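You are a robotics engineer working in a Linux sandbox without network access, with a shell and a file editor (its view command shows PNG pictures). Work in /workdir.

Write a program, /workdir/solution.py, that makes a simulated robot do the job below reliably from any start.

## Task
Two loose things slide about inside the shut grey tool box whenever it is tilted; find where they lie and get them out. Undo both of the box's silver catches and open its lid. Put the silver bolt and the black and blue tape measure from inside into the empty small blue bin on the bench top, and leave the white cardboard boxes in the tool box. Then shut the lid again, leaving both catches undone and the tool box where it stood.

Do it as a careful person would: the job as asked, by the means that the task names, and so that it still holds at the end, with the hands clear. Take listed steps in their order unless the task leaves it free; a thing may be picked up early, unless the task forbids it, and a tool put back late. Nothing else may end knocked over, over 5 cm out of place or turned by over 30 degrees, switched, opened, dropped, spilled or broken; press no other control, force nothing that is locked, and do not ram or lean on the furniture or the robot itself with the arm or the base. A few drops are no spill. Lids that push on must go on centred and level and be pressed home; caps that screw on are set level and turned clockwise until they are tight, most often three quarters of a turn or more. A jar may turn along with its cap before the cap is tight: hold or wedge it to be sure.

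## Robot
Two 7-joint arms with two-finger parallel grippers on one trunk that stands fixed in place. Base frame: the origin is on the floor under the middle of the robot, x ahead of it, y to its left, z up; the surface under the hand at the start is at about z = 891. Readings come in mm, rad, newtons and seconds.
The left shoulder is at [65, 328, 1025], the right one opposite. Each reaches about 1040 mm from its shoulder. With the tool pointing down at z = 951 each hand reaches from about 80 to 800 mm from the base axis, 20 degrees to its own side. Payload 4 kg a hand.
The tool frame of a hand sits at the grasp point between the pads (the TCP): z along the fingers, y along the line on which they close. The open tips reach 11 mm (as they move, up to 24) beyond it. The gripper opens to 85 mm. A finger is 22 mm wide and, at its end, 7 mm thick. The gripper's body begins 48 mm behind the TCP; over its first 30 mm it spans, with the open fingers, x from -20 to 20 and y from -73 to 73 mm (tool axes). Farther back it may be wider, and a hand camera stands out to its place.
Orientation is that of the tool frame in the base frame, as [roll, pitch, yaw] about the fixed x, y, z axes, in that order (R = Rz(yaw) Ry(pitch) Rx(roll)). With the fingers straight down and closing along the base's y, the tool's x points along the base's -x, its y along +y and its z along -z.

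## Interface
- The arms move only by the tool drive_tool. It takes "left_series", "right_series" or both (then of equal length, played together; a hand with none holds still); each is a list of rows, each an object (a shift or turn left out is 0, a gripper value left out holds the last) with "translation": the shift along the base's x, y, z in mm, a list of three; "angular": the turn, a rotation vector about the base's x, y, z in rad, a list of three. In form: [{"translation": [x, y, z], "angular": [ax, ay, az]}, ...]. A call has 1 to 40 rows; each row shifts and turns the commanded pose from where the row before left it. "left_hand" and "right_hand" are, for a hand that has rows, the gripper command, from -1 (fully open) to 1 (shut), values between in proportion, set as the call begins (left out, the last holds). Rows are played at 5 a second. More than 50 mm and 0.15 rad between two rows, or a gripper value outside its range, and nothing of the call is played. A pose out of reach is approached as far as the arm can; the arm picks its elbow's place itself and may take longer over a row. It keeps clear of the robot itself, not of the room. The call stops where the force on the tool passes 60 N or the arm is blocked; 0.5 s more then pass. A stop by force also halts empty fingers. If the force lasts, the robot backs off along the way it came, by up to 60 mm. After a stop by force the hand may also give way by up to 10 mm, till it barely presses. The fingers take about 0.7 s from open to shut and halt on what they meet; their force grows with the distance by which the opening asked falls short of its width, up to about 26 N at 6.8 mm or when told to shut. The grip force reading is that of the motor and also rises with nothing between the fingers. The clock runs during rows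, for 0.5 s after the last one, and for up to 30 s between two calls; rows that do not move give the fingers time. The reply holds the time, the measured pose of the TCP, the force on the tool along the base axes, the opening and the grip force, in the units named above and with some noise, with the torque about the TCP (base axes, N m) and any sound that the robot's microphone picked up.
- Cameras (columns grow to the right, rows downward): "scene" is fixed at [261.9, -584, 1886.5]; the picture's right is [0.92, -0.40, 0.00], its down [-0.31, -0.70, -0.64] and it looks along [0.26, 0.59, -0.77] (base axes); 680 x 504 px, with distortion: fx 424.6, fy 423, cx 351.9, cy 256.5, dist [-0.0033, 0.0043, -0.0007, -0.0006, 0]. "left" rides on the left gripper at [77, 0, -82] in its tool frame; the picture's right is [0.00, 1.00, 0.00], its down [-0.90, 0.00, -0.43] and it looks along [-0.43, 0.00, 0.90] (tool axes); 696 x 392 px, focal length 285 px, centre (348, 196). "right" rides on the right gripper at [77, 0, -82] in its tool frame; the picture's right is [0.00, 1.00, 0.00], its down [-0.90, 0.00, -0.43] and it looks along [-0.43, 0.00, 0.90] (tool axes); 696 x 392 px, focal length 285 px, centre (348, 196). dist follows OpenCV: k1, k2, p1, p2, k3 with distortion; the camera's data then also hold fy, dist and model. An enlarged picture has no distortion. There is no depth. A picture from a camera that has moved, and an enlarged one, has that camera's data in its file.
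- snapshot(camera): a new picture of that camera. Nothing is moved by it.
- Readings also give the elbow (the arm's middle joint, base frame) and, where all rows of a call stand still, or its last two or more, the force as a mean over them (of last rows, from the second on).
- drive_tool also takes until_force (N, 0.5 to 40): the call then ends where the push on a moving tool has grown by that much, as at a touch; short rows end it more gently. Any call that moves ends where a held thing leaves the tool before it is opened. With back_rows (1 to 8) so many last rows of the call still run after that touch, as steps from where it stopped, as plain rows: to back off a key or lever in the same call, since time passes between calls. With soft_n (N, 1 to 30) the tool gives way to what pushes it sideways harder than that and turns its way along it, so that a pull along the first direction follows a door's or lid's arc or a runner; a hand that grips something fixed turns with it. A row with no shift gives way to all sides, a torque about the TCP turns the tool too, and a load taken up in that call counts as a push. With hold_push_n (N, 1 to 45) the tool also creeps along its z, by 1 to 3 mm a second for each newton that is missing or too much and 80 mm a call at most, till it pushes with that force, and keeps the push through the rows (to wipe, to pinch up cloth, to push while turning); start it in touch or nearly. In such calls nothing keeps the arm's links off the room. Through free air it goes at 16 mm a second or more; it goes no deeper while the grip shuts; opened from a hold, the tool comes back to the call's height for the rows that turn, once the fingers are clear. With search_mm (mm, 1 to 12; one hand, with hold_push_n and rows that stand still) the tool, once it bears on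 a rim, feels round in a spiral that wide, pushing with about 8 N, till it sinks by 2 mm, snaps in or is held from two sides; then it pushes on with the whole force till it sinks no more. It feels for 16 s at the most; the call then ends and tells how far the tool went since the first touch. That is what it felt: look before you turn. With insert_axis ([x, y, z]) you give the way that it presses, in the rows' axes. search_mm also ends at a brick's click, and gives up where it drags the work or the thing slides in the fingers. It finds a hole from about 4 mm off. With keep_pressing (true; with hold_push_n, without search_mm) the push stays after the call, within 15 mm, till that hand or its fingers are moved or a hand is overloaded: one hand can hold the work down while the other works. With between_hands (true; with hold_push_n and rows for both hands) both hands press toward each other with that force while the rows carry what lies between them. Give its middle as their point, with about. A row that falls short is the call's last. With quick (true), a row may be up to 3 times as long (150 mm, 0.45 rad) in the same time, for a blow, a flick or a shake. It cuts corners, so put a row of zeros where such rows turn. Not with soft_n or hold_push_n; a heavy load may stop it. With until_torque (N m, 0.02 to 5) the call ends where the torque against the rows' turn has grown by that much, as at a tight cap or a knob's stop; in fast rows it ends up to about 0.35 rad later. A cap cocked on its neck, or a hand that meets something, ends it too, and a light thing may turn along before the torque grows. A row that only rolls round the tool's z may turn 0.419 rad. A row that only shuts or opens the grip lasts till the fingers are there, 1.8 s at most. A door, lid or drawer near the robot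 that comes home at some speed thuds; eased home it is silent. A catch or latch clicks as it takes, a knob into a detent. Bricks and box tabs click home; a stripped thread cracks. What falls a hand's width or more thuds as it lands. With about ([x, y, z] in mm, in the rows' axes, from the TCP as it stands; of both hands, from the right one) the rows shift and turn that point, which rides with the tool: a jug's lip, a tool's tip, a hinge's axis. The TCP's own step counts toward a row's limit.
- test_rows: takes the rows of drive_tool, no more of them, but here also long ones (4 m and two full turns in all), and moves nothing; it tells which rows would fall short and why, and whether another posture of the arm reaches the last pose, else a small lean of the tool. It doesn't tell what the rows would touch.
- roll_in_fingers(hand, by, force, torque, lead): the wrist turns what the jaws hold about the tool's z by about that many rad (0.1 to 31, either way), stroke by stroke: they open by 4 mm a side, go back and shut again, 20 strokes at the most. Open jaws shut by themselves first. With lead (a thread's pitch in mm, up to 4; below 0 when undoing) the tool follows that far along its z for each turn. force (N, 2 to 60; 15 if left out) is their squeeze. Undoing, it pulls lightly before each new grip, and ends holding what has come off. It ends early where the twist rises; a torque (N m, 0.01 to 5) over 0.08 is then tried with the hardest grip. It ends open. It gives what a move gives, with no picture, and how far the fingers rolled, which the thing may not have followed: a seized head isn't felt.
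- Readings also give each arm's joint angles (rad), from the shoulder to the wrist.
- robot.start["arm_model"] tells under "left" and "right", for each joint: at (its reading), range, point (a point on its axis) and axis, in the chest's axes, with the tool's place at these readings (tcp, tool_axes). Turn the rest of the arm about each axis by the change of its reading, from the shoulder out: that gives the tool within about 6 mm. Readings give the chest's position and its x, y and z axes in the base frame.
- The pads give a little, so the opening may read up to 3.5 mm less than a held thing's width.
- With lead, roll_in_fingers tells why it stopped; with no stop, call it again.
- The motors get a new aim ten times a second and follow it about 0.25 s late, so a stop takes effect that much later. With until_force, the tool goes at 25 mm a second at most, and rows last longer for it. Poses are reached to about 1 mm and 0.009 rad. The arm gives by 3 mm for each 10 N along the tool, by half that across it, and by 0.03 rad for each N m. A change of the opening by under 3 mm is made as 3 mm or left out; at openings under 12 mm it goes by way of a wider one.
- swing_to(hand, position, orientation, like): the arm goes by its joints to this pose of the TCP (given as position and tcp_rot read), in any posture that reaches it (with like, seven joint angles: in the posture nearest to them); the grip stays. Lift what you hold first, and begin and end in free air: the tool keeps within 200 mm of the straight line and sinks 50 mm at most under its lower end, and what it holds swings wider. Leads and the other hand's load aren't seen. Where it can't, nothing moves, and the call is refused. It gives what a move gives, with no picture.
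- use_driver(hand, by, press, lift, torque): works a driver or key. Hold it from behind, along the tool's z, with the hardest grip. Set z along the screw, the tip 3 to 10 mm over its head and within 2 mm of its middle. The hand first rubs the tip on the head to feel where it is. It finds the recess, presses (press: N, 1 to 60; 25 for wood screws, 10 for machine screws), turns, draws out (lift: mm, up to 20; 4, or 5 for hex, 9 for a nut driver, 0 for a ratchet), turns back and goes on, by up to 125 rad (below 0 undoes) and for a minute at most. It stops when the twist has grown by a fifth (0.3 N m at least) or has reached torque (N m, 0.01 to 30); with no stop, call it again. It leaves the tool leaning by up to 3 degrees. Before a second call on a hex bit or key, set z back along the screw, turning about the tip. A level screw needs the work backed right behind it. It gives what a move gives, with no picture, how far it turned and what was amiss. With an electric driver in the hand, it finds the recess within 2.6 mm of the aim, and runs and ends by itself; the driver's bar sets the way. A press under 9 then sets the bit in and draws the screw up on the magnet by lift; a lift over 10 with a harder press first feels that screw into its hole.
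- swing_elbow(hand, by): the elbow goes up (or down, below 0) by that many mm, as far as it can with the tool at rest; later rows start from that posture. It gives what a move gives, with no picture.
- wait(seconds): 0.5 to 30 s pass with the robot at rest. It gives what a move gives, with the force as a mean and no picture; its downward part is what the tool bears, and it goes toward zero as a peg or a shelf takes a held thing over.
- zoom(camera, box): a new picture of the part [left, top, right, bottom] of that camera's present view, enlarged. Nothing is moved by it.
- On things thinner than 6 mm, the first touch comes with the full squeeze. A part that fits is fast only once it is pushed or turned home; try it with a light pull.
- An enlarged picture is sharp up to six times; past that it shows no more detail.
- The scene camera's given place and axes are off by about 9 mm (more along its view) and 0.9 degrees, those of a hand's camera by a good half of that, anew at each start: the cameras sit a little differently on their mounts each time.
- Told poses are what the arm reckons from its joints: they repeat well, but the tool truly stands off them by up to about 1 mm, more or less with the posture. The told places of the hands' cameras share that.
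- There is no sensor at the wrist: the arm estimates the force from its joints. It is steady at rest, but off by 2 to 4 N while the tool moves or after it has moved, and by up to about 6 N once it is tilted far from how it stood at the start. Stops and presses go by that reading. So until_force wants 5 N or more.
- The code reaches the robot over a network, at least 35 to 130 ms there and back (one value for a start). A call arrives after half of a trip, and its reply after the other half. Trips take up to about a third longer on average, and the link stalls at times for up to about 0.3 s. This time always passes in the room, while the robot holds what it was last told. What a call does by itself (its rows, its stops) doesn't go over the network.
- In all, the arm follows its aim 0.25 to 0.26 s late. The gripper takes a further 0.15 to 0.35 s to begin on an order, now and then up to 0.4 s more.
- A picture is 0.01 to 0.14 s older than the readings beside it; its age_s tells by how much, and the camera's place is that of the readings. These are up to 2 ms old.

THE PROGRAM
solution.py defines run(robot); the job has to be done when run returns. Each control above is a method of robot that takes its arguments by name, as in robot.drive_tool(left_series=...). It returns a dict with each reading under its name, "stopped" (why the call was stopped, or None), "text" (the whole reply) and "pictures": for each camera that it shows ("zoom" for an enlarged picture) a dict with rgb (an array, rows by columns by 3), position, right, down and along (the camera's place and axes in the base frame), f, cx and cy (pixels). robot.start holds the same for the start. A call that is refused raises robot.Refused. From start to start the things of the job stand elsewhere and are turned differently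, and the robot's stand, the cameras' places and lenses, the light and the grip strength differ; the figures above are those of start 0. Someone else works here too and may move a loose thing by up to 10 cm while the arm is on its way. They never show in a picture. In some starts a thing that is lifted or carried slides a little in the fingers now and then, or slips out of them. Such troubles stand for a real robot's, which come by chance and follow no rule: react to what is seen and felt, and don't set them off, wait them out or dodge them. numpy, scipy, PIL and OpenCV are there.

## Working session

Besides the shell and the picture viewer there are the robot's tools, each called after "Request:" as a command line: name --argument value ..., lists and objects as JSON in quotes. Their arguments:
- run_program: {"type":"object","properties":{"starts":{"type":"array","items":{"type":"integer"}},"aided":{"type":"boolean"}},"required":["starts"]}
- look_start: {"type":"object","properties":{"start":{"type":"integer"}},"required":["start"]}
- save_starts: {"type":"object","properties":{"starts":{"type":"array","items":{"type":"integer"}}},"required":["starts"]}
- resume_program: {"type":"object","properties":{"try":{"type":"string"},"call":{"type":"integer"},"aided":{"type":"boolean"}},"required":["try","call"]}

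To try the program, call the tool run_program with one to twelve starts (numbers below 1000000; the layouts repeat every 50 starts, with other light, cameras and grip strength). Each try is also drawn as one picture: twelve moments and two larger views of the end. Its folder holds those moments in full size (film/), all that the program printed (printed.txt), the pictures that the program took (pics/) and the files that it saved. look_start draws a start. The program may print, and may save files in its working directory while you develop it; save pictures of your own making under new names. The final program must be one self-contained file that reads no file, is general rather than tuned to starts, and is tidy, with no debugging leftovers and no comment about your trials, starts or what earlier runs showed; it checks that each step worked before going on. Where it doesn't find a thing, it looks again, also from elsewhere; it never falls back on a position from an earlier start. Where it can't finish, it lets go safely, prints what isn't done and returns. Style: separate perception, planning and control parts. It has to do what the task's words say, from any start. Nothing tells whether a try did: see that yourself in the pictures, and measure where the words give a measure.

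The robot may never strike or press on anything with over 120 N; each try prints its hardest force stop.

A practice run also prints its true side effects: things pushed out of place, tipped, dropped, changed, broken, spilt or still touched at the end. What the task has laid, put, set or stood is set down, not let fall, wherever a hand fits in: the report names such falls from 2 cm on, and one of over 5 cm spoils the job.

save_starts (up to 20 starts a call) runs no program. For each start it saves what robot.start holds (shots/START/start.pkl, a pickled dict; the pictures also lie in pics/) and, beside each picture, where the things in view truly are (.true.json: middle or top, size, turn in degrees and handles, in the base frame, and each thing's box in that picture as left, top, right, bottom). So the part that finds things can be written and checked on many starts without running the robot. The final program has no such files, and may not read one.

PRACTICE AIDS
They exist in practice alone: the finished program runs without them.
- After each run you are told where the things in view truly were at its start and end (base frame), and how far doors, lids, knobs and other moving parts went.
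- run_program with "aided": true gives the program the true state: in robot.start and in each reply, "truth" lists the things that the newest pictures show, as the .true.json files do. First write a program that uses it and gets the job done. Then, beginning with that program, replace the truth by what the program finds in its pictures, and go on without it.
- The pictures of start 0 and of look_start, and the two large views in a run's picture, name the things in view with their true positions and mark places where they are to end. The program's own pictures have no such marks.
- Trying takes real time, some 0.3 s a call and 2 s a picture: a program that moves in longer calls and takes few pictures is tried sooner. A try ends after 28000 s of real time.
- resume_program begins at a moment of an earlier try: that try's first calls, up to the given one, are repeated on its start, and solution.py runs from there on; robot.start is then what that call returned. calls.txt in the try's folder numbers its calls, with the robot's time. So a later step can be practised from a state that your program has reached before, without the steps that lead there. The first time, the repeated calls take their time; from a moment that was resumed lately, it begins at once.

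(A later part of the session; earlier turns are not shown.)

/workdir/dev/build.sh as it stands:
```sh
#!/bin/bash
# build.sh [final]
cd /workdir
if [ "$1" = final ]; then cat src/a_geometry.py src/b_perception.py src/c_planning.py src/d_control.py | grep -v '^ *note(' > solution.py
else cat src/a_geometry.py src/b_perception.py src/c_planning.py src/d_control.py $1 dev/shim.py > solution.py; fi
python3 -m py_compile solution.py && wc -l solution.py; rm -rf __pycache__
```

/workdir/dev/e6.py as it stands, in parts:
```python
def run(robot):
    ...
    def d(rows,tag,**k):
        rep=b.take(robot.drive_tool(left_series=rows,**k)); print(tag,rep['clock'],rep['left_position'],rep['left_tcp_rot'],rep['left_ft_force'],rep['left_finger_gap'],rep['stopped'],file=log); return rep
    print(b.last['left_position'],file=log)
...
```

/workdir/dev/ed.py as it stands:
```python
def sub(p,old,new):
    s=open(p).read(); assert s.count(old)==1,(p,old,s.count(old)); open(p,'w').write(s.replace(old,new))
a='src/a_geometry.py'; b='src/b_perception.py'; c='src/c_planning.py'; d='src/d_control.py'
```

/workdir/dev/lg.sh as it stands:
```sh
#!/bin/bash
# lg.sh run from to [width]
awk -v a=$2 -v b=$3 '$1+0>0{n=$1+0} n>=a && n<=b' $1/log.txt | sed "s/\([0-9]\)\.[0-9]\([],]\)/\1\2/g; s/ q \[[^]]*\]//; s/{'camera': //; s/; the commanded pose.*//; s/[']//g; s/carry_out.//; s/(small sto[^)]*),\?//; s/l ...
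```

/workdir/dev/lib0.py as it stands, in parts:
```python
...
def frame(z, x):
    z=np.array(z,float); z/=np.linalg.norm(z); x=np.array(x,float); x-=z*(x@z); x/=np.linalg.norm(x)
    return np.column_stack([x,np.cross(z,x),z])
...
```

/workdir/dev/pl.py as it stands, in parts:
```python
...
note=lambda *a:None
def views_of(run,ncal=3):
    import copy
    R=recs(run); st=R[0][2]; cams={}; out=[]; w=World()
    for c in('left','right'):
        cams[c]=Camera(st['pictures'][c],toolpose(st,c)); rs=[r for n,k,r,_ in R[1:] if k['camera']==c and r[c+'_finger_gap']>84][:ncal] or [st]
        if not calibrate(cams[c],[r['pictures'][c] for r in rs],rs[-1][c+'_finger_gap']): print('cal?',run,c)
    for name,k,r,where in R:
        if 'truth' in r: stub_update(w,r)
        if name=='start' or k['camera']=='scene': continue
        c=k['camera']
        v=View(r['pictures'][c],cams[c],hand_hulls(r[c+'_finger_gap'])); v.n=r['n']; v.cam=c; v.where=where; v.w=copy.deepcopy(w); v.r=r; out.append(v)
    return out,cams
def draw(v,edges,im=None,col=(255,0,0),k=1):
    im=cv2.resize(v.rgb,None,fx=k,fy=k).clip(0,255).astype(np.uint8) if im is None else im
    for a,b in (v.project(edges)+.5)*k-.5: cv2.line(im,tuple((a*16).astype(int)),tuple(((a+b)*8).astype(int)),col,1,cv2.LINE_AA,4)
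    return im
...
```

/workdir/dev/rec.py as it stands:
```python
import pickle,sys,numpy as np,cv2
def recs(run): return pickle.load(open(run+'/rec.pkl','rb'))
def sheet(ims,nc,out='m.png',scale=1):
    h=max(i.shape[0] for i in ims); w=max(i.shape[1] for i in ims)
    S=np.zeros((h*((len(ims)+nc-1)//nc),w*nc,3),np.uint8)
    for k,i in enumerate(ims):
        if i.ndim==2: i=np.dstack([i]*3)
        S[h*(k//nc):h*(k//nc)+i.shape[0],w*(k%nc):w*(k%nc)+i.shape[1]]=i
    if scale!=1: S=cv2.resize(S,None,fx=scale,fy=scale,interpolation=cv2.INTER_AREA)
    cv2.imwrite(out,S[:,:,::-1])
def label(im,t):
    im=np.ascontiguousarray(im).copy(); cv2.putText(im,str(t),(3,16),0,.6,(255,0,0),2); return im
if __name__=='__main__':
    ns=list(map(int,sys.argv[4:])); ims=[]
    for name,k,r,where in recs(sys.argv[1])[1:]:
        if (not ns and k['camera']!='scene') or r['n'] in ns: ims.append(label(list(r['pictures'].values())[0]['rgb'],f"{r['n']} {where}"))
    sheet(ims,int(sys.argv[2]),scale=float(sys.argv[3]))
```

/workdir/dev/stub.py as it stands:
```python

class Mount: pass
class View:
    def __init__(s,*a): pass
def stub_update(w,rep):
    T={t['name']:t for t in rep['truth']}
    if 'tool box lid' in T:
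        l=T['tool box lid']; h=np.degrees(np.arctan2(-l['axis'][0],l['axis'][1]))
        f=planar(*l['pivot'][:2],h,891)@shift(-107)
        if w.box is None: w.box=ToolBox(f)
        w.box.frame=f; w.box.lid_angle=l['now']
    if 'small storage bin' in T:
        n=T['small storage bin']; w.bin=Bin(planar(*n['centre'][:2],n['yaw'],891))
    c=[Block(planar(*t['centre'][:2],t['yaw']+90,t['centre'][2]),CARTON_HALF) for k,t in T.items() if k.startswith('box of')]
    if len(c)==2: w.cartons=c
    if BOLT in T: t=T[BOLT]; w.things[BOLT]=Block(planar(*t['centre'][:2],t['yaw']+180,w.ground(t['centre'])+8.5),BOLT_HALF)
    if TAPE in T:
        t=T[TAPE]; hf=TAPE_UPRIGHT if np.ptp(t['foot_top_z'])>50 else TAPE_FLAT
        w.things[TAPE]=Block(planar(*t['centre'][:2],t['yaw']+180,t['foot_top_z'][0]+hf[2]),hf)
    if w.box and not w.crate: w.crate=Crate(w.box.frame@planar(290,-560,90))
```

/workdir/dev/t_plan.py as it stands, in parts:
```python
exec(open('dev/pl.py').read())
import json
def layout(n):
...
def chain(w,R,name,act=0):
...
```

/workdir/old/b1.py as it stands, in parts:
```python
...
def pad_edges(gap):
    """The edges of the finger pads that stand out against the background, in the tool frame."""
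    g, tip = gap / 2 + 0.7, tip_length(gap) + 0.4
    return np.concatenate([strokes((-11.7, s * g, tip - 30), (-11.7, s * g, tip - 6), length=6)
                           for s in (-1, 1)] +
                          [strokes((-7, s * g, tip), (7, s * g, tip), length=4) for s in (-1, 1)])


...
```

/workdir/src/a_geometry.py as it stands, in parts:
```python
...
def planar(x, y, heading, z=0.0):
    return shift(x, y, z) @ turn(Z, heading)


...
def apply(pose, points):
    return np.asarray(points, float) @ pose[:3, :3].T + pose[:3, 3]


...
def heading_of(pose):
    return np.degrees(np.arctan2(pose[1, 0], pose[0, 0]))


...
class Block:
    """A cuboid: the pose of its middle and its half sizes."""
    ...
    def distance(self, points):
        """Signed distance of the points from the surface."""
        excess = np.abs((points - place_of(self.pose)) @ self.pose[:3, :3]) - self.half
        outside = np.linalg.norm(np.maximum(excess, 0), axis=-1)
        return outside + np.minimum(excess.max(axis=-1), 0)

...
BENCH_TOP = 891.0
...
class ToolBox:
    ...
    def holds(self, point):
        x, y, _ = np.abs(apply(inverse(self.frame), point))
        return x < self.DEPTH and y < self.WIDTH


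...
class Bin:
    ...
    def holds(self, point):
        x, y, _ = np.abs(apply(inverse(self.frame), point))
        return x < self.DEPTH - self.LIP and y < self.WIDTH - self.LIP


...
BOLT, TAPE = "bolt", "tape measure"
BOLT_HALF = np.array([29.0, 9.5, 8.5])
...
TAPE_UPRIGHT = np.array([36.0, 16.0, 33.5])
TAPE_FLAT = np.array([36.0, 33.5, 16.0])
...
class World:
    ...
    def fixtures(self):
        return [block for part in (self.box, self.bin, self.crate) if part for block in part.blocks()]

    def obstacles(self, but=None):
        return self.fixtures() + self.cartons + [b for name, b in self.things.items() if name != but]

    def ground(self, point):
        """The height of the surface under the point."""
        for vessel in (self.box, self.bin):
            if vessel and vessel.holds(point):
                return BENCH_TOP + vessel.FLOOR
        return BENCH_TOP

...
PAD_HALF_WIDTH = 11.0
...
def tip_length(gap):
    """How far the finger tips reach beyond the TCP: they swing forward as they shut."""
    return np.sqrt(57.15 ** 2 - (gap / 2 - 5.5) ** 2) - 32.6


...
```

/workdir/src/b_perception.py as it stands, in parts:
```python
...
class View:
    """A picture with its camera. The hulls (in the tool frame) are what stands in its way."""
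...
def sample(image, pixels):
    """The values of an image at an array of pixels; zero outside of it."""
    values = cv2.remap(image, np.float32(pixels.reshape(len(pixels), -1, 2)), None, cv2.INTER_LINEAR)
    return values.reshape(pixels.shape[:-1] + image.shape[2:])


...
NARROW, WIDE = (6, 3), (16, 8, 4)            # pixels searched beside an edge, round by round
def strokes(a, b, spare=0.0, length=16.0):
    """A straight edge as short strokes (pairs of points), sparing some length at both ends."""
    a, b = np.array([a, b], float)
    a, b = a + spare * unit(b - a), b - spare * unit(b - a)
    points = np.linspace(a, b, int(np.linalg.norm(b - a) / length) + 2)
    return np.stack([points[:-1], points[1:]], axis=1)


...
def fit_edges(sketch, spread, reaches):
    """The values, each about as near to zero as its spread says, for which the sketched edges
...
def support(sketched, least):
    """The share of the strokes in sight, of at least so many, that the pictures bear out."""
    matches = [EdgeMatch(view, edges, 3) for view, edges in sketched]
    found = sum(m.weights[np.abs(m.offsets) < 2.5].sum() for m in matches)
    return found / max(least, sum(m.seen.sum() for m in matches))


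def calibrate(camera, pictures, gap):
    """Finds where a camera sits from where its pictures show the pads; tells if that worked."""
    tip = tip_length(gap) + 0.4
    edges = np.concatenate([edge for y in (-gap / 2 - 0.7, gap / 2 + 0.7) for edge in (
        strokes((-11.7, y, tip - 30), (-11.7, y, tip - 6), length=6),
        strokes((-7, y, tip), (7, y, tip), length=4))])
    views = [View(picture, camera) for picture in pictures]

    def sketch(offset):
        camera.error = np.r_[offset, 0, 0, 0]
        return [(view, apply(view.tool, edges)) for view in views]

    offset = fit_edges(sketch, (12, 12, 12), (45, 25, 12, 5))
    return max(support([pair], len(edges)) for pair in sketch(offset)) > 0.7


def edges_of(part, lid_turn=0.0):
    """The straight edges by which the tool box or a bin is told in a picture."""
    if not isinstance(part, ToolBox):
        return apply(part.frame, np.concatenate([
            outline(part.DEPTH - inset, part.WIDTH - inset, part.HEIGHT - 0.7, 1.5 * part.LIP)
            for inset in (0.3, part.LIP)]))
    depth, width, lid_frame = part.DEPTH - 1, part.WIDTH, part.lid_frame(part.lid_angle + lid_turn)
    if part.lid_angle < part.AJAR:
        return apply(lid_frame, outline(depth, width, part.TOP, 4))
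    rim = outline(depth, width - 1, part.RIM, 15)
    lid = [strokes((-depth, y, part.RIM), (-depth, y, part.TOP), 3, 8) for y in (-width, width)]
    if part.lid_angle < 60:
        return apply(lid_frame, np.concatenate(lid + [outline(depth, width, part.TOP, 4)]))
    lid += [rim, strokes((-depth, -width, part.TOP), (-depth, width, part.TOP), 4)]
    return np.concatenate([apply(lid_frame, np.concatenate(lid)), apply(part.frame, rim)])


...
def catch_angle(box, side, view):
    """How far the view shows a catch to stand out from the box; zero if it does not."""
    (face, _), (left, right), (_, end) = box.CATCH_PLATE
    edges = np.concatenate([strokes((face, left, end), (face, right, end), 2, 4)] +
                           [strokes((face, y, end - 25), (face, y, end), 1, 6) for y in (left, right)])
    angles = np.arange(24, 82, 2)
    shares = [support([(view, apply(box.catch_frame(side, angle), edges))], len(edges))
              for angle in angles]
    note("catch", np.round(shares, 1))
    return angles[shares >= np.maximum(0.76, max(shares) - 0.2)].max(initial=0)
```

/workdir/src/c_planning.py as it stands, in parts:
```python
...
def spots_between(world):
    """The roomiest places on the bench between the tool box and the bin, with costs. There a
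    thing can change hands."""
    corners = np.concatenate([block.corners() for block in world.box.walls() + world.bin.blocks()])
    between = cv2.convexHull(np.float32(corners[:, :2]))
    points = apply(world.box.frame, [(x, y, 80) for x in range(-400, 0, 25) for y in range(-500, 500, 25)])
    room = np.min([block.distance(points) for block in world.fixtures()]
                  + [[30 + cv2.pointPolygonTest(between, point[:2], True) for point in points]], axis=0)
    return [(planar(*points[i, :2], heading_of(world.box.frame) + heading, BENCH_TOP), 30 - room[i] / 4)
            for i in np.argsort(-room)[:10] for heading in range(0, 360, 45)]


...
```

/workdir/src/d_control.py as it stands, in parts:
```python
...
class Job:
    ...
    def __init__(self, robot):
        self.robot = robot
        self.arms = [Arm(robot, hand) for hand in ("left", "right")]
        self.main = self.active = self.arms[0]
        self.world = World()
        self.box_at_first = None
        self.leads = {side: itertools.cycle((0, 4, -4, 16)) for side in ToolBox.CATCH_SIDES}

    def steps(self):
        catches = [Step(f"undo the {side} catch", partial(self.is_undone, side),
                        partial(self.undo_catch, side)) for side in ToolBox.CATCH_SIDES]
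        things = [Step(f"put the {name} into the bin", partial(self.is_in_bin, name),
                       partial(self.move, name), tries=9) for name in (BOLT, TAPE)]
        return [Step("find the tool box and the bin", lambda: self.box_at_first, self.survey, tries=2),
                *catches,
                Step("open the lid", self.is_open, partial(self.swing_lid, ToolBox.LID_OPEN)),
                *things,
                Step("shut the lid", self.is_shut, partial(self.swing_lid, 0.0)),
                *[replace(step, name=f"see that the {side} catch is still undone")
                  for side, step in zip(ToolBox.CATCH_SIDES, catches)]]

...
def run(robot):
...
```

```bash
cd /workdir && python3 - <<'E'
exec(open('dev/ed.py').read())
s=open(c).read()
old=s[s.index("    points = apply(world.box.frame, [(x, y, 80)"):s.index("    return [(planar(*points[i")]
new='''    grid = apply(world.box.frame, list(itertools.product(range(-400, 0, 20), range(-500, 500, 20), [40])))
    points = np.array([point for point in grid if world.ground(point) == BENCH_TOP])
    room = np.min([block.distance(points) for block in world.fixtures()]
                  + [[15 + cv2.pointPolygonTest(between, point[:2], True) for point in points]], axis=0)
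'''
sub(c,old,new)
E
cat > dev/t_drop.py <<'E'
__name__='x'
exec(open('dev/t_plan.py').read())
__name__='__main__'
def trial(seed):
    rng=np.random.default_rng(seed); n=int(rng.integers(50)); w,R=layout(n); kind=seed%3; zone=(seed//3)%2
    name=BOLT if kind==0 else TAPE; half=(BOLT_HALF,TAPE_UPRIGHT,TAPE_FLAT)[kind]
    if name==TAPE: w.things[BOLT]=Block(w.bin.frame@planar(0,rng.choice([-45,45]),90,12.5),BOLT_HALF)
    while True:
        x,y=(rng.uniform(-100,100),rng.uniform(-100,100)) if zone==0 else (rng.uniform(-290,60),rng.uniform(-480,-20))
        p=apply(w.box.frame,(x,y,0))
        if w.box.holds(p)!=(zone==0) or w.bin.holds(p): continue
        h=rng.uniform(0,180); blk=Block(planar(*p[:2],heading_of(w.box.frame)+h,w.ground(p)+half[2]),half)
        pts=apply(blk.pose,np.array(list(itertools.product((-1,-.5,0,.5,1),(-1,0,1),(-1,0,1))))*half)
        if min(b.distance(pts).min() for b in w.obstacles(but=name))>0 and all(w.box.holds(q)==(zone==0) for q in pts): break
    w.things[name]=blk; t=time.time(); out,ok,_=chain(w,R,name)
    return seed,n,kind,zone,round(x),round(y),round(h),ok,out,round(time.time()-t)
from multiprocessing import Pool
cv2.setNumThreads(1)
with Pool(2) as p: res=p.map(trial,range(int(sys.argv[1])),4)
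for kind in range(3):
    for zone in range(2):
        r=[q for q in res if q[2]==kind and q[3]==zone]
        print(('bolt','upright','flat')[kind],('box','bench')[zone],sum(q[7] for q in r),'/',len(r),'relays',sum(len(q[8])>1 for q in r),'tmax',max(q[9] for q in r))
        for q in r:
            if not q[7]: print('    ',q[0],'L',q[1],q[4:7],q[8])
E
export OMP_NUM_THREADS=1 OPENBLAS_NUM_THREADS=1; time python3 dev/t_drop.py 240
```

```text
bolt box 33 / 40 relays 0 tmax 4
     30 L 5 (57, 74, 59) ['NONE']
     48 L 6 (-79, -83, 86) ['NONE']
     102 L 22 (84, -68, 106) ['NONE']
     174 L 17 (66, 85, 74) ['NONE']
     186 L 0 (73, 80, 50) ['NONE']
     198 L 20 (64, -83, 103) ['NONE']
     222 L 20 (79, -84, 100) ['NONE']
bolt bench 38 / 40 relays 0 tmax 4
     39 L 48 (-101, -417, 55) ['NONE']
     69 L 2 (-123, -104, 98) ['NONE']
upright box 39 / 40 relays 6 tmax 3
     7 L 47 (-40, 75, 1) ['NONE']
upright bench 36 / 40 relays 6 tmax 6
     46 L 25 (-19, -245, 135) ['NONE']
     112 L 9 (55, -246, 34) ['NONE']
     130 L 36 (-144, -130, 126) ['NONE']
     208 L 44 (-73, -461, 170) ['NONE']
flat box 39 / 40 relays 24 tmax 11
     86 L 47 (-26, 59, 173) ['R c59 t41 l10 o85 bench[-200. -160.]', 'NONE']
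flat bench 33 / 40 relays 4 tmax 11
     5 L 33 (5, -299, 89) ['NONE']
     41 L 33 (7, -319, 92) ['NONE']
     47 L 4 (-26, -266, 19) ['NONE']
     71 L 47 (-49, -293, 174) ['NONE']
     137 L 24 (-71, -265, 86) ['NONE']
     143 L 46 (-168, -118, 57) ['R c35 t40 l0 o85 bench[-200. -180.]', 'R c35 t40 l0 o85 bench[-200. -180.]', 'R c35 t40 l0 o85 bench[-200. -180.]']
     227 L 20 (8, -321, 10) ['NONE']
real	2m49.537s
user	5m31.877s
sys	0m0.404s
```

```bash
cd /workdir && dev/build.sh
```

```text
1569 solution.py
```

Request:
run_program --starts '[51,79,98,87,89,120,66,56]' --aided true

```text
start 51: the program ran to its end; ended at 273 s after 149 calls; force stops 0; side effects: none; picture: runs/015_start51/film.png
truly, at the start (base frame, mm): left tool box catch middle [534.0, 310.0, 1009.0], turned to 0.0 degrees (shut 0.0, open 80.0); right tool box catch middle [534.0, 90.0, 1009.0], turned to 0.0 degrees (shut 0.0, open 80.0); tool box lid middle [648.0, 200.0, 1057.0], turned to -0.0 degrees (shut 0.0, open 105.0); small storage bin middle [470.0, -388.0, 966.0], turned 10.0 degrees; tool box middle [653.0, 200.0, 954.0], turned -90.0 degrees
truly, at the end (base frame, mm): left tool box catch middle [519.0, 311.0, 979.0], turned to 80.0 degrees (shut 0.0, open 80.0); right tool box catch middle [518.0, 91.0, 979.0], turned to 79.6 degrees (shut 0.0, open 80.0); tool box lid middle [647.0, 200.0, 1057.0], turned to -0.0 degrees (shut 0.0, open 105.0); bolt middle [472.0, -408.0, 904.0], turned -84.0 degrees; small storage bin middle [470.0, -388.0, 966.0], turned 10.0 degrees; tape measure middle [460.0, -328.0, 928.0], turned -80.0 degrees
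truly, parts that move: left tool box catch turns from 0 (shut) to 80 (open) degrees: 0 at the start, 0 to 80 on the way, 80 at the end; right tool box catch turns from 0 (shut) to 80 (open) degrees: 0 at the start, 0 to 79.6 on the way, 79.6 at the end; tool box lid turns from 0 (shut) to 105 (open) degrees: -0 at the start, -0 to 105 on the way, -0 at the end
While trying to undo the right catch: the fingers shut to 32 mm instead of 36.
All steps are done. The tool box stands 2 mm and 0 degrees from where it stood.

start 79: the program ran to its end; ended at 103 s after 68 calls; force stops 0; side effects: none; picture: runs/015_start79/film.png
truly, at the start (base frame, mm): left tool box catch middle [534.0, 310.0, 1009.0], turned to 0.0 degrees (shut 0.0, open 80.0); right tool box catch middle [534.0, 90.0, 1009.0], turned to 0.0 degrees (shut 0.0, open 80.0); tool box lid middle [648.0, 200.0, 1057.0], turned to -0.0 degrees (shut 0.0, open 105.0); small storage bin middle [474.0, -432.0, 966.0], turned -175.0 degrees; tool box middle [653.0, 200.0, 954.0], turned -90.0 degrees
truly, at the end (base frame, mm): left tool box catch middle [534.0, 310.0, 1009.0], turned to 0.0 degrees (shut 0.0, open 80.0); right tool box catch middle [534.0, 90.0, 1009.0], turned to 0.0 degrees (shut 0.0, open 80.0); tool box lid middle [648.0, 200.0, 1057.0], turned to -0.0 degrees (shut 0.0, open 105.0); small storage bin middle [474.0, -432.0, 966.0], turned -175.0 degrees
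truly, parts that move: left tool box catch turns from 0 (shut) to 80 (open) degrees: 0 at the start, 0 to 0 on the way, 0 at the end; right tool box catch turns from 0 (shut) to 80 (open) degrees: 0 at the start, 0 to 0 on the way, 0 at the end; tool box lid turns from 0 (shut) to 105 (open) degrees: -0 at the start, -0 to -0 on the way, -0 at the end
While trying to undo the left catch: the fingers shut to 31 mm instead of 36.
While trying to undo the left catch: it is out of reach.
While trying to undo the left catch: the fingers shut to 31 mm instead of 36.
While trying to undo the left catch: the fingers shut to 31 mm instead of 36.
Stopped: the fingers shut to 31 mm instead of 36. Not done: undo the left catch; undo the right catch; open the lid; put the bolt into the bin; put the tape measure into the bin; shut the lid; see that the left catch is still undone; see that the right catch is still undone.

start 98: the program ran to its end; ended at 248 s after 134 calls; force stops 0; side effects: none; picture: runs/015_start98/film.png
truly, at the start (base frame, mm): left tool box catch middle [534.0, 310.0, 1009.0], turned to 0.0 degrees (shut 0.0, open 80.0); right tool box catch middle [534.0, 90.0, 1009.0], turned to 0.0 degrees (shut 0.0, open 80.0); tool box lid middle [648.0, 200.0, 1057.0], turned to -0.0 degrees (shut 0.0, open 105.0); small storage bin middle [452.0, -358.0, 966.0], turned 10.0 degrees; tool box middle [653.0, 200.0, 954.0], turned -90.0 degrees
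truly, at the end (base frame, mm): left tool box catch middle [518.0, 310.0, 979.0], turned to 80.0 degrees (shut 0.0, open 80.0); right tool box catch middle [517.0, 90.0, 979.0], turned to 80.0 degrees (shut 0.0, open 80.0); tool box lid middle [646.0, 200.0, 1057.0], turned to -0.0 degrees (shut 0.0, open 105.0); bolt middle [455.0, -365.0, 904.0], turned -81.0 degrees; small storage bin middle [452.0, -358.0, 966.0], turned 10.0 degrees; tape measure middle [435.0, -282.0, 928.0], turned -80.0 degrees
truly, parts that move: left tool box catch turns from 0 (shut) to 80 (open) degrees: 0 at the start, 0 to 80 on the way, 80 at the end; right tool box catch turns from 0 (shut) to 80 (open) degrees: 0 at the start, 0 to 80 on the way, 80 at the end; tool box lid turns from 0 (shut) to 105 (open) degrees: -0 at the start, -0 to 105 on the way, -0 at the end
All steps are done. The tool box stands 2 mm and 0 degrees from where it stood.

start 87: the program ran to its end; ended at 219 s after 114 calls; force stops 0; side effects: none; picture: runs/015_start87/film.png
truly, at the start (base frame, mm): left tool box catch middle [434.0, 260.0, 1009.0], turned to 0.0 degrees (shut 0.0, open 80.0); right tool box catch middle [434.0, 40.0, 1009.0], turned to 0.0 degrees (shut 0.0, open 80.0); tool box lid middle [548.0, 150.0, 1057.0], turned to -0.0 degrees (shut 0.0, open 105.0); small storage bin middle [336.0, -434.0, 966.0], turned 171.0 degrees; tool box middle [553.0, 150.0, 954.0], turned -90.0 degrees
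truly, at the end (base frame, mm): left tool box catch middle [419.0, 260.0, 979.0], turned to 80.0 degrees (shut 0.0, open 80.0); right tool box catch middle [419.0, 40.0, 979.0], turned to 80.0 degrees (shut 0.0, open 80.0); tool box lid middle [726.0, 150.0, 1110.0], turned to 105.0 degrees (shut 0.0, open 105.0); bolt middle [334.0, -440.0, 904.0], turned -100.0 degrees; small storage bin middle [336.0, -434.0, 966.0], turned 171.0 degrees; tape measure middle [323.0, -521.0, 928.0], turned 81.0 degrees
truly, parts that move: left tool box catch turns from 0 (shut) to 80 (open) degrees: 0 at the start, 0 to 80 on the way, 80 at the end; right tool box catch turns from 0 (shut) to 80 (open) degrees: 0 at the start, 0 to 80 on the way, 80 at the end; tool box lid turns from 0 (shut) to 105 (open) degrees: -0 at the start, -0 to 105 on the way, 105 at the end
Stopped: there is no clear way for the left hand. Not done: put the tape measure into the bin; shut the lid; see that the left catch is still undone; see that the right catch is still undone.
Not done: draw the hand back (the left hand did not get to where it was sent).

start 89: the program ran to its end; ended at 246 s after 139 calls; force stops 0; side effects: none; picture: runs/015_start89/film.png
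truly, at the start (base frame, mm): left tool box catch middle [484.0, 310.0, 1009.0], turned to 0.0 degrees (shut 0.0, open 80.0); right tool box catch middle [484.0, 90.0, 1009.0], turned to 0.0 degrees (shut 0.0, open 80.0); tool box lid middle [598.0, 200.0, 1057.0], turned to -0.0 degrees (shut 0.0, open 105.0); small storage bin middle [425.0, -423.0, 966.0], turned 174.0 degrees; tool box middle [603.0, 200.0, 954.0], turned -90.0 degrees
truly, at the end (base frame, mm): left tool box catch middle [469.0, 310.0, 979.0], turned to 80.0 degrees (shut 0.0, open 80.0); right tool box catch middle [469.0, 90.0, 979.0], turned to 80.0 degrees (shut 0.0, open 80.0); tool box lid middle [776.0, 200.0, 1110.0], turned to 105.0 degrees (shut 0.0, open 105.0); bolt middle [589.0, -172.0, 899.0], turned 136.0 degrees; small storage bin middle [423.0, -440.0, 966.0], turned 173.0 degrees; tape measure middle [475.0, -268.0, 907.0], turned 77.0 degrees
truly, parts that move: left tool box catch turns from 0 (shut) to 80 (open) degrees: 0 at the start, 0 to 80 on the way, 80 at the end; right tool box catch turns from 0 (shut) to 80 (open) degrees: 0 at the start, 0 to 80 on the way, 80 at the end; tool box lid turns from 0 (shut) to 105 (open) degrees: -0 at the start, -0 to 105 on the way, 105 at the end
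While trying to put the bolt into the bin: the bolt slipped out of the fingers.
While trying to put the bolt into the bin: the bolt slipped out of the fingers.
While trying to put the bolt into the bin: the bolt is not where it was.
While trying to put the bolt into the bin: the tape measure slipped out of the fingers.
Stopped: the right hand has no room to look from. Not done: put the bolt into the bin; put the tape measure into the bin; shut the lid; see that the left catch is still undone; see that the right catch is still undone.

start 120: the program ran to its end; ended at 338 s after 172 calls; force stops 0; side effects: none; picture: runs/015_start120/film.png
truly, at the start (base frame, mm): left tool box catch middle [477.0, 208.0, 1009.0], turned to 0.0 degrees (shut 0.0, open 80.0); right tool box catch middle [632.0, 52.0, 1009.0], turned to 0.0 degrees (shut 0.0, open 80.0); tool box lid middle [635.0, 210.0, 1057.0], turned to -0.0 degrees (shut 0.0, open 105.0); small storage bin middle [789.0, -242.0, 966.0], turned -128.0 degrees; tool box middle [639.0, 215.0, 954.0], turned -45.0 degrees
truly, at the end (base frame, mm): left tool box catch middle [467.0, 197.0, 979.0], turned to 80.0 degrees (shut 0.0, open 80.0); right tool box catch middle [623.0, 41.0, 979.0], turned to 80.0 degrees (shut 0.0, open 80.0); tool box lid middle [635.0, 210.0, 1057.0], turned to -0.0 degrees (shut 0.0, open 105.0); bolt middle [757.0, -215.0, 904.0], turned 141.0 degrees; small storage bin middle [789.0, -242.0, 966.0], turned -128.0 degrees; tape measure middle [821.0, -262.0, 928.0], turned -37.0 degrees
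truly, parts that move: left tool box catch turns from 0 (shut) to 80 (open) degrees: 0 at the start, 0 to 80 on the way, 80 at the end; right tool box catch turns from 0 (shut) to 80 (open) degrees: 0 at the start, 0 to 80 on the way, 80 at the end; tool box lid turns from 0 (shut) to 105 (open) degrees: -0 at the start, -0 to 105 on the way, -0 at the end
All steps are done. The tool box stands 3 mm and 0 degrees from where it stood.

start 66: the program ran to its end; ended at 279 s after 151 calls; force stops 0; side effects: none; picture: runs/015_start66/film.png
truly, at the start (base frame, mm): left tool box catch middle [534.0, 360.0, 1009.0], turned to 0.0 degrees (shut 0.0, open 80.0); right tool box catch middle [534.0, 140.0, 1009.0], turned to 0.0 degrees (shut 0.0, open 80.0); tool box lid middle [648.0, 250.0, 1057.0], turned to -0.0 degrees (shut 0.0, open 105.0); small storage bin middle [449.0, -365.0, 966.0], turned -168.0 degrees; tool box middle [653.0, 250.0, 954.0], turned -90.0 degrees
truly, at the end (base frame, mm): left tool box catch middle [520.0, 360.0, 979.0], turned to 80.0 degrees (shut 0.0, open 80.0); right tool box catch middle [519.0, 140.0, 979.0], turned to 80.0 degrees (shut 0.0, open 80.0); tool box lid middle [648.0, 250.0, 1057.0], turned to -0.0 degrees (shut 0.0, open 105.0); bolt middle [451.0, -370.0, 904.0], turned -79.0 degrees; small storage bin middle [449.0, -365.0, 966.0], turned -168.0 degrees; tape measure middle [467.0, -444.0, 928.0], turned -78.0 degrees
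truly, parts that move: left tool box catch turns from 0 (shut) to 80 (open) degrees: 0 at the start, 0 to 80 on the way, 80 at the end; right tool box catch turns from 0 (shut) to 80 (open) degrees: 0 at the start, 0 to 80 on the way, 80 at the end; tool box lid turns from 0 (shut) to 105 (open) degrees: -0 at the start, -0 to 105 on the way, -0 at the end
All steps are done. The tool box stands 1 mm and 0 degrees from where it stood.

start 56: the program ran to its end; ended at 299 s after 161 calls; force stops 0; side effects: none; picture: runs/015_start56/film.png
truly, at the start (base frame, mm): left tool box catch middle [534.0, 260.0, 1009.0], turned to 0.0 degrees (shut 0.0, open 80.0); right tool box catch middle [534.0, 40.0, 1009.0], turned to 0.0 degrees (shut 0.0, open 80.0); tool box lid middle [648.0, 150.0, 1057.0], turned to -0.0 degrees (shut 0.0, open 105.0); small storage bin middle [478.0, -420.0, 966.0], turned 6.0 degrees; tool box middle [653.0, 150.0, 954.0], turned -90.0 degrees
truly, at the end (base frame, mm): left tool box catch middle [517.0, 259.0, 979.0], turned to 80.0 degrees (shut 0.0, open 80.0); right tool box catch middle [516.0, 39.0, 979.0], turned to 80.0 degrees (shut 0.0, open 80.0); tool box lid middle [645.0, 149.0, 1057.0], turned to -0.0 degrees (shut 0.0, open 105.0); bolt middle [475.0, -377.0, 904.0], turned -65.0 degrees; small storage bin middle [478.0, -420.0, 966.0], turned 6.0 degrees; tape measure middle [484.0, -461.0, 928.0], turned 96.0 degrees
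truly, parts that move: left tool box catch turns from 0 (shut) to 80 (open) degrees: 0 at the start, 0 to 80 on the way, 80 at the end; right tool box catch turns from 0 (shut) to 80 (open) degrees: 0 at the start, 0 to 80 on the way, 80 at the end; tool box lid turns from 0 (shut) to 105 (open) degrees: -0 at the start, -0 to 105 on the way, -0 at the end
All steps are done. The tool box stands 3 mm and 0 degrees from where it stood.
```

```bash
cd /workdir; dev/lg.sh runs/015_start79 12 30 150 | grep -v set_gap; echo; dev/lg.sh runs/015_start51 30 42 150; python3 dev/rec.py runs/015_start79 2 1 18 22
```

```text
12 survey/picture right} []
survey ToolBox 0.89 [649. 194. 891.] 0
survey Bin 0.99 [ 473. -435.  891.] 5
survey Crate 0.98 [ 922. -372.  891.] -88
14 survey/inspect_box/activate/TRAVEL r t 34.1 [195, -620, 1354] F [0, -1, 2] gap 85.2 0.0 
16 survey/inspect_box/TRAVEL l t 36.9 [423, 195, 1191] F [-0, 1, 0] gap 85.2 0.1 
17 survey/inspect_box/PIC left} []
track ToolBox 0.55 [641.9 192] -0.6 0.0
track ToolBox 0.75 [639.8 193] 0.0 0.4
track ToolBox 0.77 [640.2 181] 0.0 0.2
19 is_undone/inspect_box/TRAVEL l t 39.6 [413, 194, 1191] F [1, 0, -1] gap 85.2 0.0 
20 is_undone/inspect_box/PIC left} []
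track ToolBox 0.74 [636.7 191] 0.2 0.7
track ToolBox 0.75 [636.6 192. ] 0.2 0.7
track ToolBox 0.21 [505.9 158] 10.5 0.7
catch [0.5 0.5 0.2 0.4 0.3 0.2 0.1 0.1 0.1 0.1 0.1 0.3 0.3 0.3 0.3 0.3 0.2 0.2
23 undo_catch/swing_part/TRAVEL l t 44.1 [487, 302, 1085] F [1, -0, -1] gap 58.4 0.1 
24 undo_catch/swing_part/PIC left} []
track ToolBox 0.7 [636.7 193] -0.1 0.7
track ToolBox 0.7 [636.5 193] -0.2 0.7
track ToolBox 0.6 [738.  214] 90.0 0.7
25 undo_catch/swing_part/follow l t 47.6 [506, 304, 1043] F [0, -0, -0] gap 58.4 0.1 
28 undo_catch/swing_part/follow l t 51.3 [489, 304, 1085] F [-0, 1, -1] gap 58.4 0.1 
30 is_undone/inspect_box/TRAVEL l t 53.7 [410, 194, 1191] F [-1, 1, -0] gap 58.4 0.1 

30 is_undone/inspect_box/PIC left} []
track ToolBox 0.9 [648.7 200] 0.2 0.1
catch [0.7 0.4 0.3 0.2 0.1 0.4 0.4 0.4 0.4 0.5 0.5 0.4 0.4 0.2 0.3 0.3 0.3 0.3
31 is_undone/inspect_box/PIC left} []
track ToolBox 0.9 [648.7 200] 0.2 0.1
catch [0.8 0.3 0.5 0.4 0.4 0.2 0.3 0.3 0.3 0.2 0.1 0.2 0.1 0.1 0.1 0.2 0.2 0.2
32 undo_catch/swing_part/set_gap l t 57.7 [423, 199, 1192] F [-1, -0, 1] gap 58.0 0.1 
34 undo_catch/swing_part/TRAVEL l t 60.2 [481, 90, 1076] F [-2, -0, -1] gap 58.0 0.1 
35 undo_catch/swing_part/PIC left} []
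track ToolBox 0.92 [649.2 200] 0.2 0.1
36 undo_catch/swing_part/follow l t 63.2 [502, 90, 1035] F [-1, -1, 0] gap 58.0 0.0 
37 undo_catch/swing_part/set_gap l t 64.6 [502, 90, 1035] F [-1, -1, 0] gap 32.0 0.0 
38 undo_catch/swing_part/set_gap l t 66.0 [502, 90, 1035] F [-1, -1, 0] gap 58.0 0.2 
39 undo_catch/swing_part/follow l t 67.2 [481, 90, 1076] F [0, -0, 0] gap 58.0 0.1 
41 is_undone/inspect_box/TRAVEL l t 69.7 [423, 200, 1193] F [-0, -2, -0] gap 58.0 0.0 
42 is_undone/inspect_box/PIC left} []
track ToolBox 0.89 [648.8 200] 0.3 0.1
catch [0.5 0.6 0.5 0.4 0.4 0.4 0.2 0.3 0.3 0.3 0.2 0.2 0.2 0.2 0.2 0.1 0.1 0.2Traceback (most recent call last):
  File "/workdir/dev/rec.py", line 17, in <module>
    sheet(ims,int(sys.argv[2]),scale=float(sys.argv[3]))
    ~~~~~^^^^^^^^^^^^^^^^^^^^^^^^^^^^^^^^^^^^^^^^^^^^^^^
  File "/workdir/dev/rec.py", line 4, in sheet
    h=max(i.shape[0] for i in ims); w=max(i.shape[1] for i in ims)
ValueError: max() iterable argument is empty
```

View /workdir/m.png

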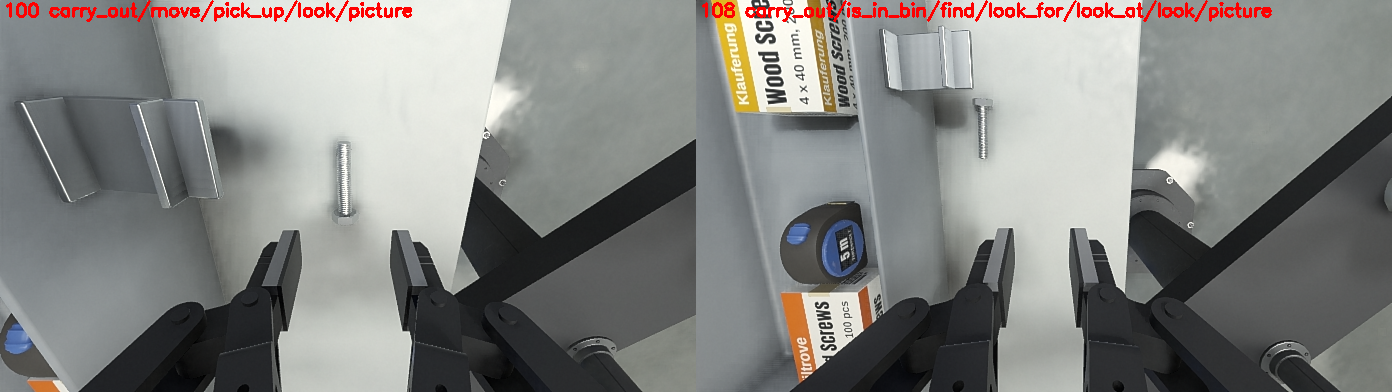

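```bash
cd /workdir && python3 - <<'E'
exec(open('dev/pl.py').read())
V,cams=views_of('runs/015_start79')
print({k:c.error for k,c in cams.items()})
ims=[]
for v in V:
    if v.n in (17,24):
        im=draw(v,edges_of(v.w.box),col=(0,255,0))
        gap=v.r['left_finger_gap']; tip=tip_length(gap)+.4
        e=np.concatenate([edge for y in (-gap / 2 - 0.7, gap / 2 + 0.7) for edge in (strokes((-11.7, y, tip - 30), (-11.7, y, tip - 6), length=6),strokes((-7, y, tip), (7, y, tip), length=4))])
        ims+= [v.r['pictures']['left']['rgb'],draw(v,apply(v.tool,e),im)]
sheet(ims,2)
E
```

```text
{'left': array([0.44, 2.75, 8.9 , 0.  , 0.  , 0.  ]), 'right': array([-0.31,  0.92, -5.49,  0.  ,  0.  ,  0.  ])}
```

View /workdir/m.png

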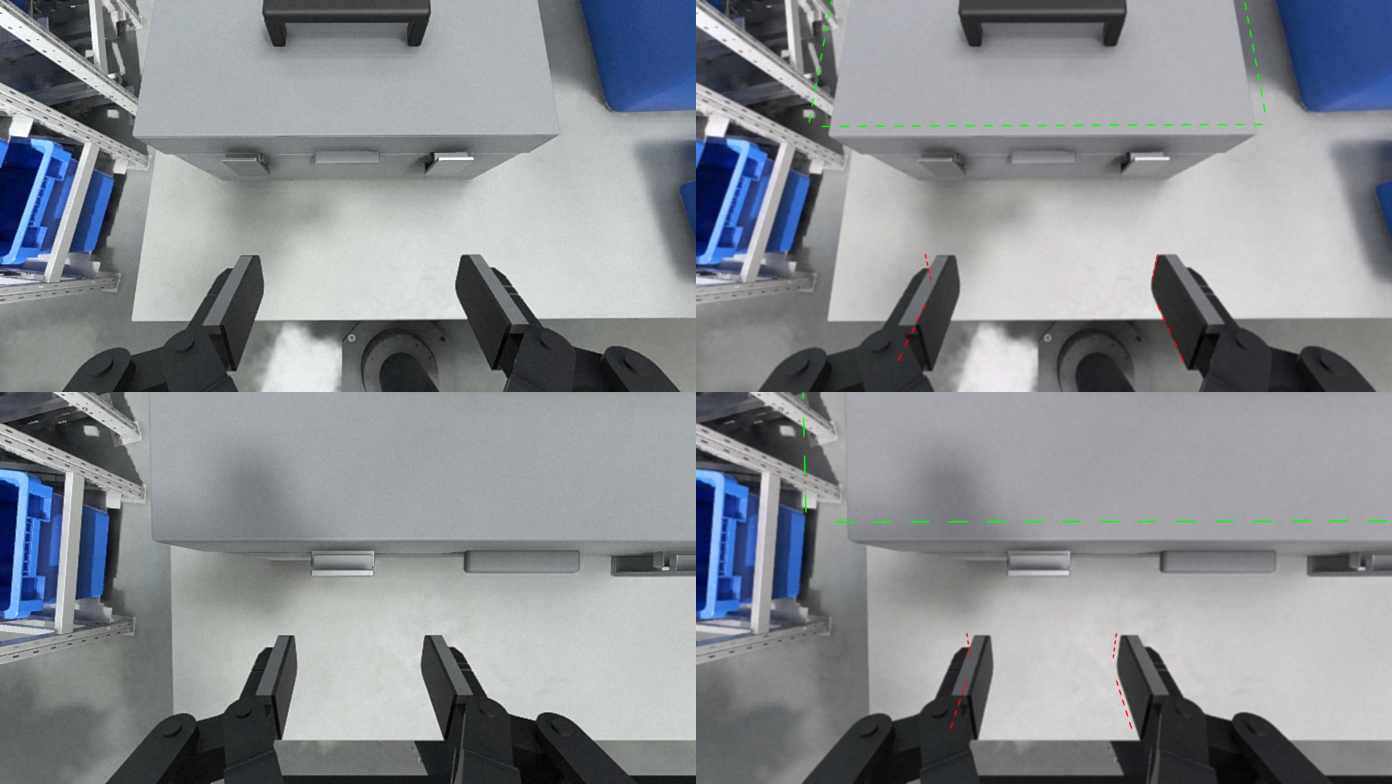

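```bash
cd /workdir && python3 - <<'E'
exec(open('dev/ed.py').read())
s=open(b).read()
old=s[s.index("def calibrate(camera"):s.index("def edges_of(")]
new='''def pad_edges(gap, beyond=0.0):
    """The edges of the pads that stand out against what is behind them, or lines beyond these."""
    side, tip = -PAD_HALF_WIDTH - 0.7 - beyond, tip_length(gap) + 0.4
    return np.concatenate([edge for y in np.multiply((-1, 1), gap / 2 + 0.7 - beyond) for edge in (
        strokes((side, y, tip - 30), (side, y, tip - 6), length=6),
        strokes((-7, y, tip + beyond), (7, y, tip + beyond), length=4))])


def calibrate(camera, pictures, gap):
    """Finds where a camera sits from where its pictures show the dark pads; tells if it could."""
    views = [View(picture, camera) for picture in pictures]
    lightest = np.max([view.tones.mean(axis=2) for view in views], axis=0)
    offsets = np.array(list(itertools.product(np.arange(-16, 16.1, 0.8), repeat=3))) * (1, 1, 1.6)

    def lightness(beyond):
        points = apply(camera.tool, pad_edges(gap, beyond).mean(axis=1))
        rays = (points[:, None] - offsets) @ views[0].lens.T
        pixels = (rays[..., :2] / rays[..., 2:]).reshape(-1, 41 ** 2, 2)
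        return sample(lightest, pixels).reshape(len(points), -1).mean(axis=0)

    rough = offsets[np.argmax(lightness(0.7) + lightness(2.0) - 2 * lightness(-0.7))]

    def sketch(offset):
        camera.error = np.r_[rough + offset, 0, 0, 0]
        return [(view, apply(view.tool, pad_edges(gap))) for view in views]

    sketched = sketch(fit_edges(sketch, (12, 12, 12), NARROW))
    note("mount", rough, camera.error[:3].round(1), [round(support([pair], 1), 2) for pair in sketched])
    return max(support([pair], len(pair[1])) for pair in sketched) > 0.7


'''
sub(b,old,new)
sub(b,"angles = np.arange(24, 82, 2)","angles = np.arange(36, 82, 2)")
sub(d,"itertools.cycle((0, 4, -4, 16))","itertools.cycle((0, 4, -4, 15, 28))")
sub(d,"partial(self.undo_catch, side)) for","partial(self.undo_catch, side), tries=6) for")
E
cat > dev/t_cal.py <<'E'
exec(open('dev/pl.py').read())
runs=sorted(glob.glob('runs/01[3-9]*')); seen=set(); rr=[]
for r in runs:
    if r[9:] not in seen: seen.add(r[9:]); rr.append(r)
def one(run):
    global note
    L=[]; note=lambda *a:L.append(a)
    t=time.time(); V,cams=views_of(run); w=V[2].w; out=run[9:]
    for (c,cam),l in zip(cams.items(),L):
        vs=[v for v in V[2:6] if v.cam==c]
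        out+=f' | {l[1].round(1)} {(l[2]-l[1]).round(1)} {max(l[3]):.2f}'
    return out
from multiprocessing import Pool
cv2.setNumThreads(1)
with Pool(2) as p:
    for o in p.imap(one,rr): print(o)
E
export OMP_NUM_THREADS=1 OPENBLAS_NUM_THREADS=1; time python3 dev/t_cal.py
```

```text
start1 | [ 1.6 -4.  -5.1] [-0.1  0.4 -0.6] 1.00 | [  3.2  -3.2 -11.5] [ 0.2 -0.  -0.6] 1.00
start13 | [ 1.6 -1.6  0. ] [-0.   0.6 -1. ] 1.00 | [-4.   4.8 -2.6] [ 0.1  0.4 -0.6] 1.00
start20 | [  1.6  -1.6 -15.4] [ 0.2 -0.3  0.5] 1.00 | [ 1.6  0.8 -6.4] [-0.2  0.6 -0.3] 1.00
start22 | [ 0.8  2.4 11.5] [ 0.1 -0.9 -0.3] 0.72 | [-4.   0.   7.7] [-0.3 -0.2 -0.6] 1.00
start27 | [ 3.2 -2.4  3.8] [-0.2  0.4  0.5] 1.00 | [  0.8  -6.4 -16.6] [ 0.3 -0.  -0.4] 1.00
start3 | [ 2.4 -2.4 -3.8] [-0.  -0.2  0.4] 1.00 | [5.6 0.  3.8] [-0.5 -0.6  0.9] 1.00
start43 | [0.  0.8 3.8] [-0.1 -0.8  0.1] 1.00 | [-3.2 -1.6  3.8] [-0.1  0.1  0.2] 1.00
start48 | [ 1.6  0.  15.4] [ 0.2 -0.7 -0.1] 1.00 | [-3.2  1.6  3.8] [-0.2  0.2 -0.2] 1.00
start6 | [ 3.2  0.  11.5] [ 0.4  0.6 -0.9] 1.00 | [-3.2  3.2  0. ] [ 0.1 -0.2 -0.2] 1.00
start70 | [-1.6 -4.8  5.1] [-0.5  0.2 -0.2] 1.00 | [ -3.2   1.6 -12.8] [ 0.2 -0.4 -0.3] 1.00
start77 | [ 3.2 -4.   2.6] [-0.4 -0.   0.2] 1.00 | [ 1.6 -2.4 -6.4] [-0.3  0.1  0.2] 1.00
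start9 | [ 0.  -1.6  3.8] [-0.1 -0.1  0.5] 1.00 | [-0.8 -2.4 -1.3] [ 0.3 -0.6  0.5] 1.00
start2 | [ 0.8 -4.8 -7.7] [-0.   0.4 -1.4] 1.00 | [-2.4  0.  -5.1] [ 0.5 -0.7  0.6] 0.99
start120 | [2.4 0.  6.4] [ 0.2 -0.1  0.3] 1.00 | [-3.2  1.6  2.6] [-0.   0.3 -0.7] 1.00
start51 | [0.  1.6 2.6] [-0.2  0.3 -0.6] 1.00 | [2.4 0.  3.8] [-0.2 -0.3 -0.8] 1.00
start56 | [ 1.6 -4.  -3.8] [-0.2  0.7 -0.2] 1.00 | [ 3.2 -2.4 -1.3] [ 0.1 -0.   0.6] 1.00
start66 | [ 2.4 -0.8  1.3] [-0.2  0.6 -0.4] 1.00 | [-0.8 -4.   5.1] [-0.1  1.  -0.7] 1.00
start79 | [-5.6 -2.4 -7.7] [-0.3 -0.7 -0.3] 1.00 | [ 0.   0.8 -5.1] [-0.3  0.1 -0.4] 1.00
start87 | [ 3.2 -3.2 -6.4] [-0.   0.1  0.1] 1.00 | [-2.4  4.  -2.6] [ 0.5 -0.5  1.3] 1.00
start89 | [ 0.  -0.8  1.3] [-0.1  0.5  0.3] 1.00 | [ 1.6 -0.8  0. ] [ 0.2 -0.3  0.2] 1.00
start98 | [-2.4 -0.8 -9. ] [ 0.1 -0.3  0.7] 1.00 | [ -2.4  -1.6 -20.5] [ 0.1 -0.3 -0.4] 1.00
real	0m10.703s
user	0m17.202s
sys	0m2.430s
```

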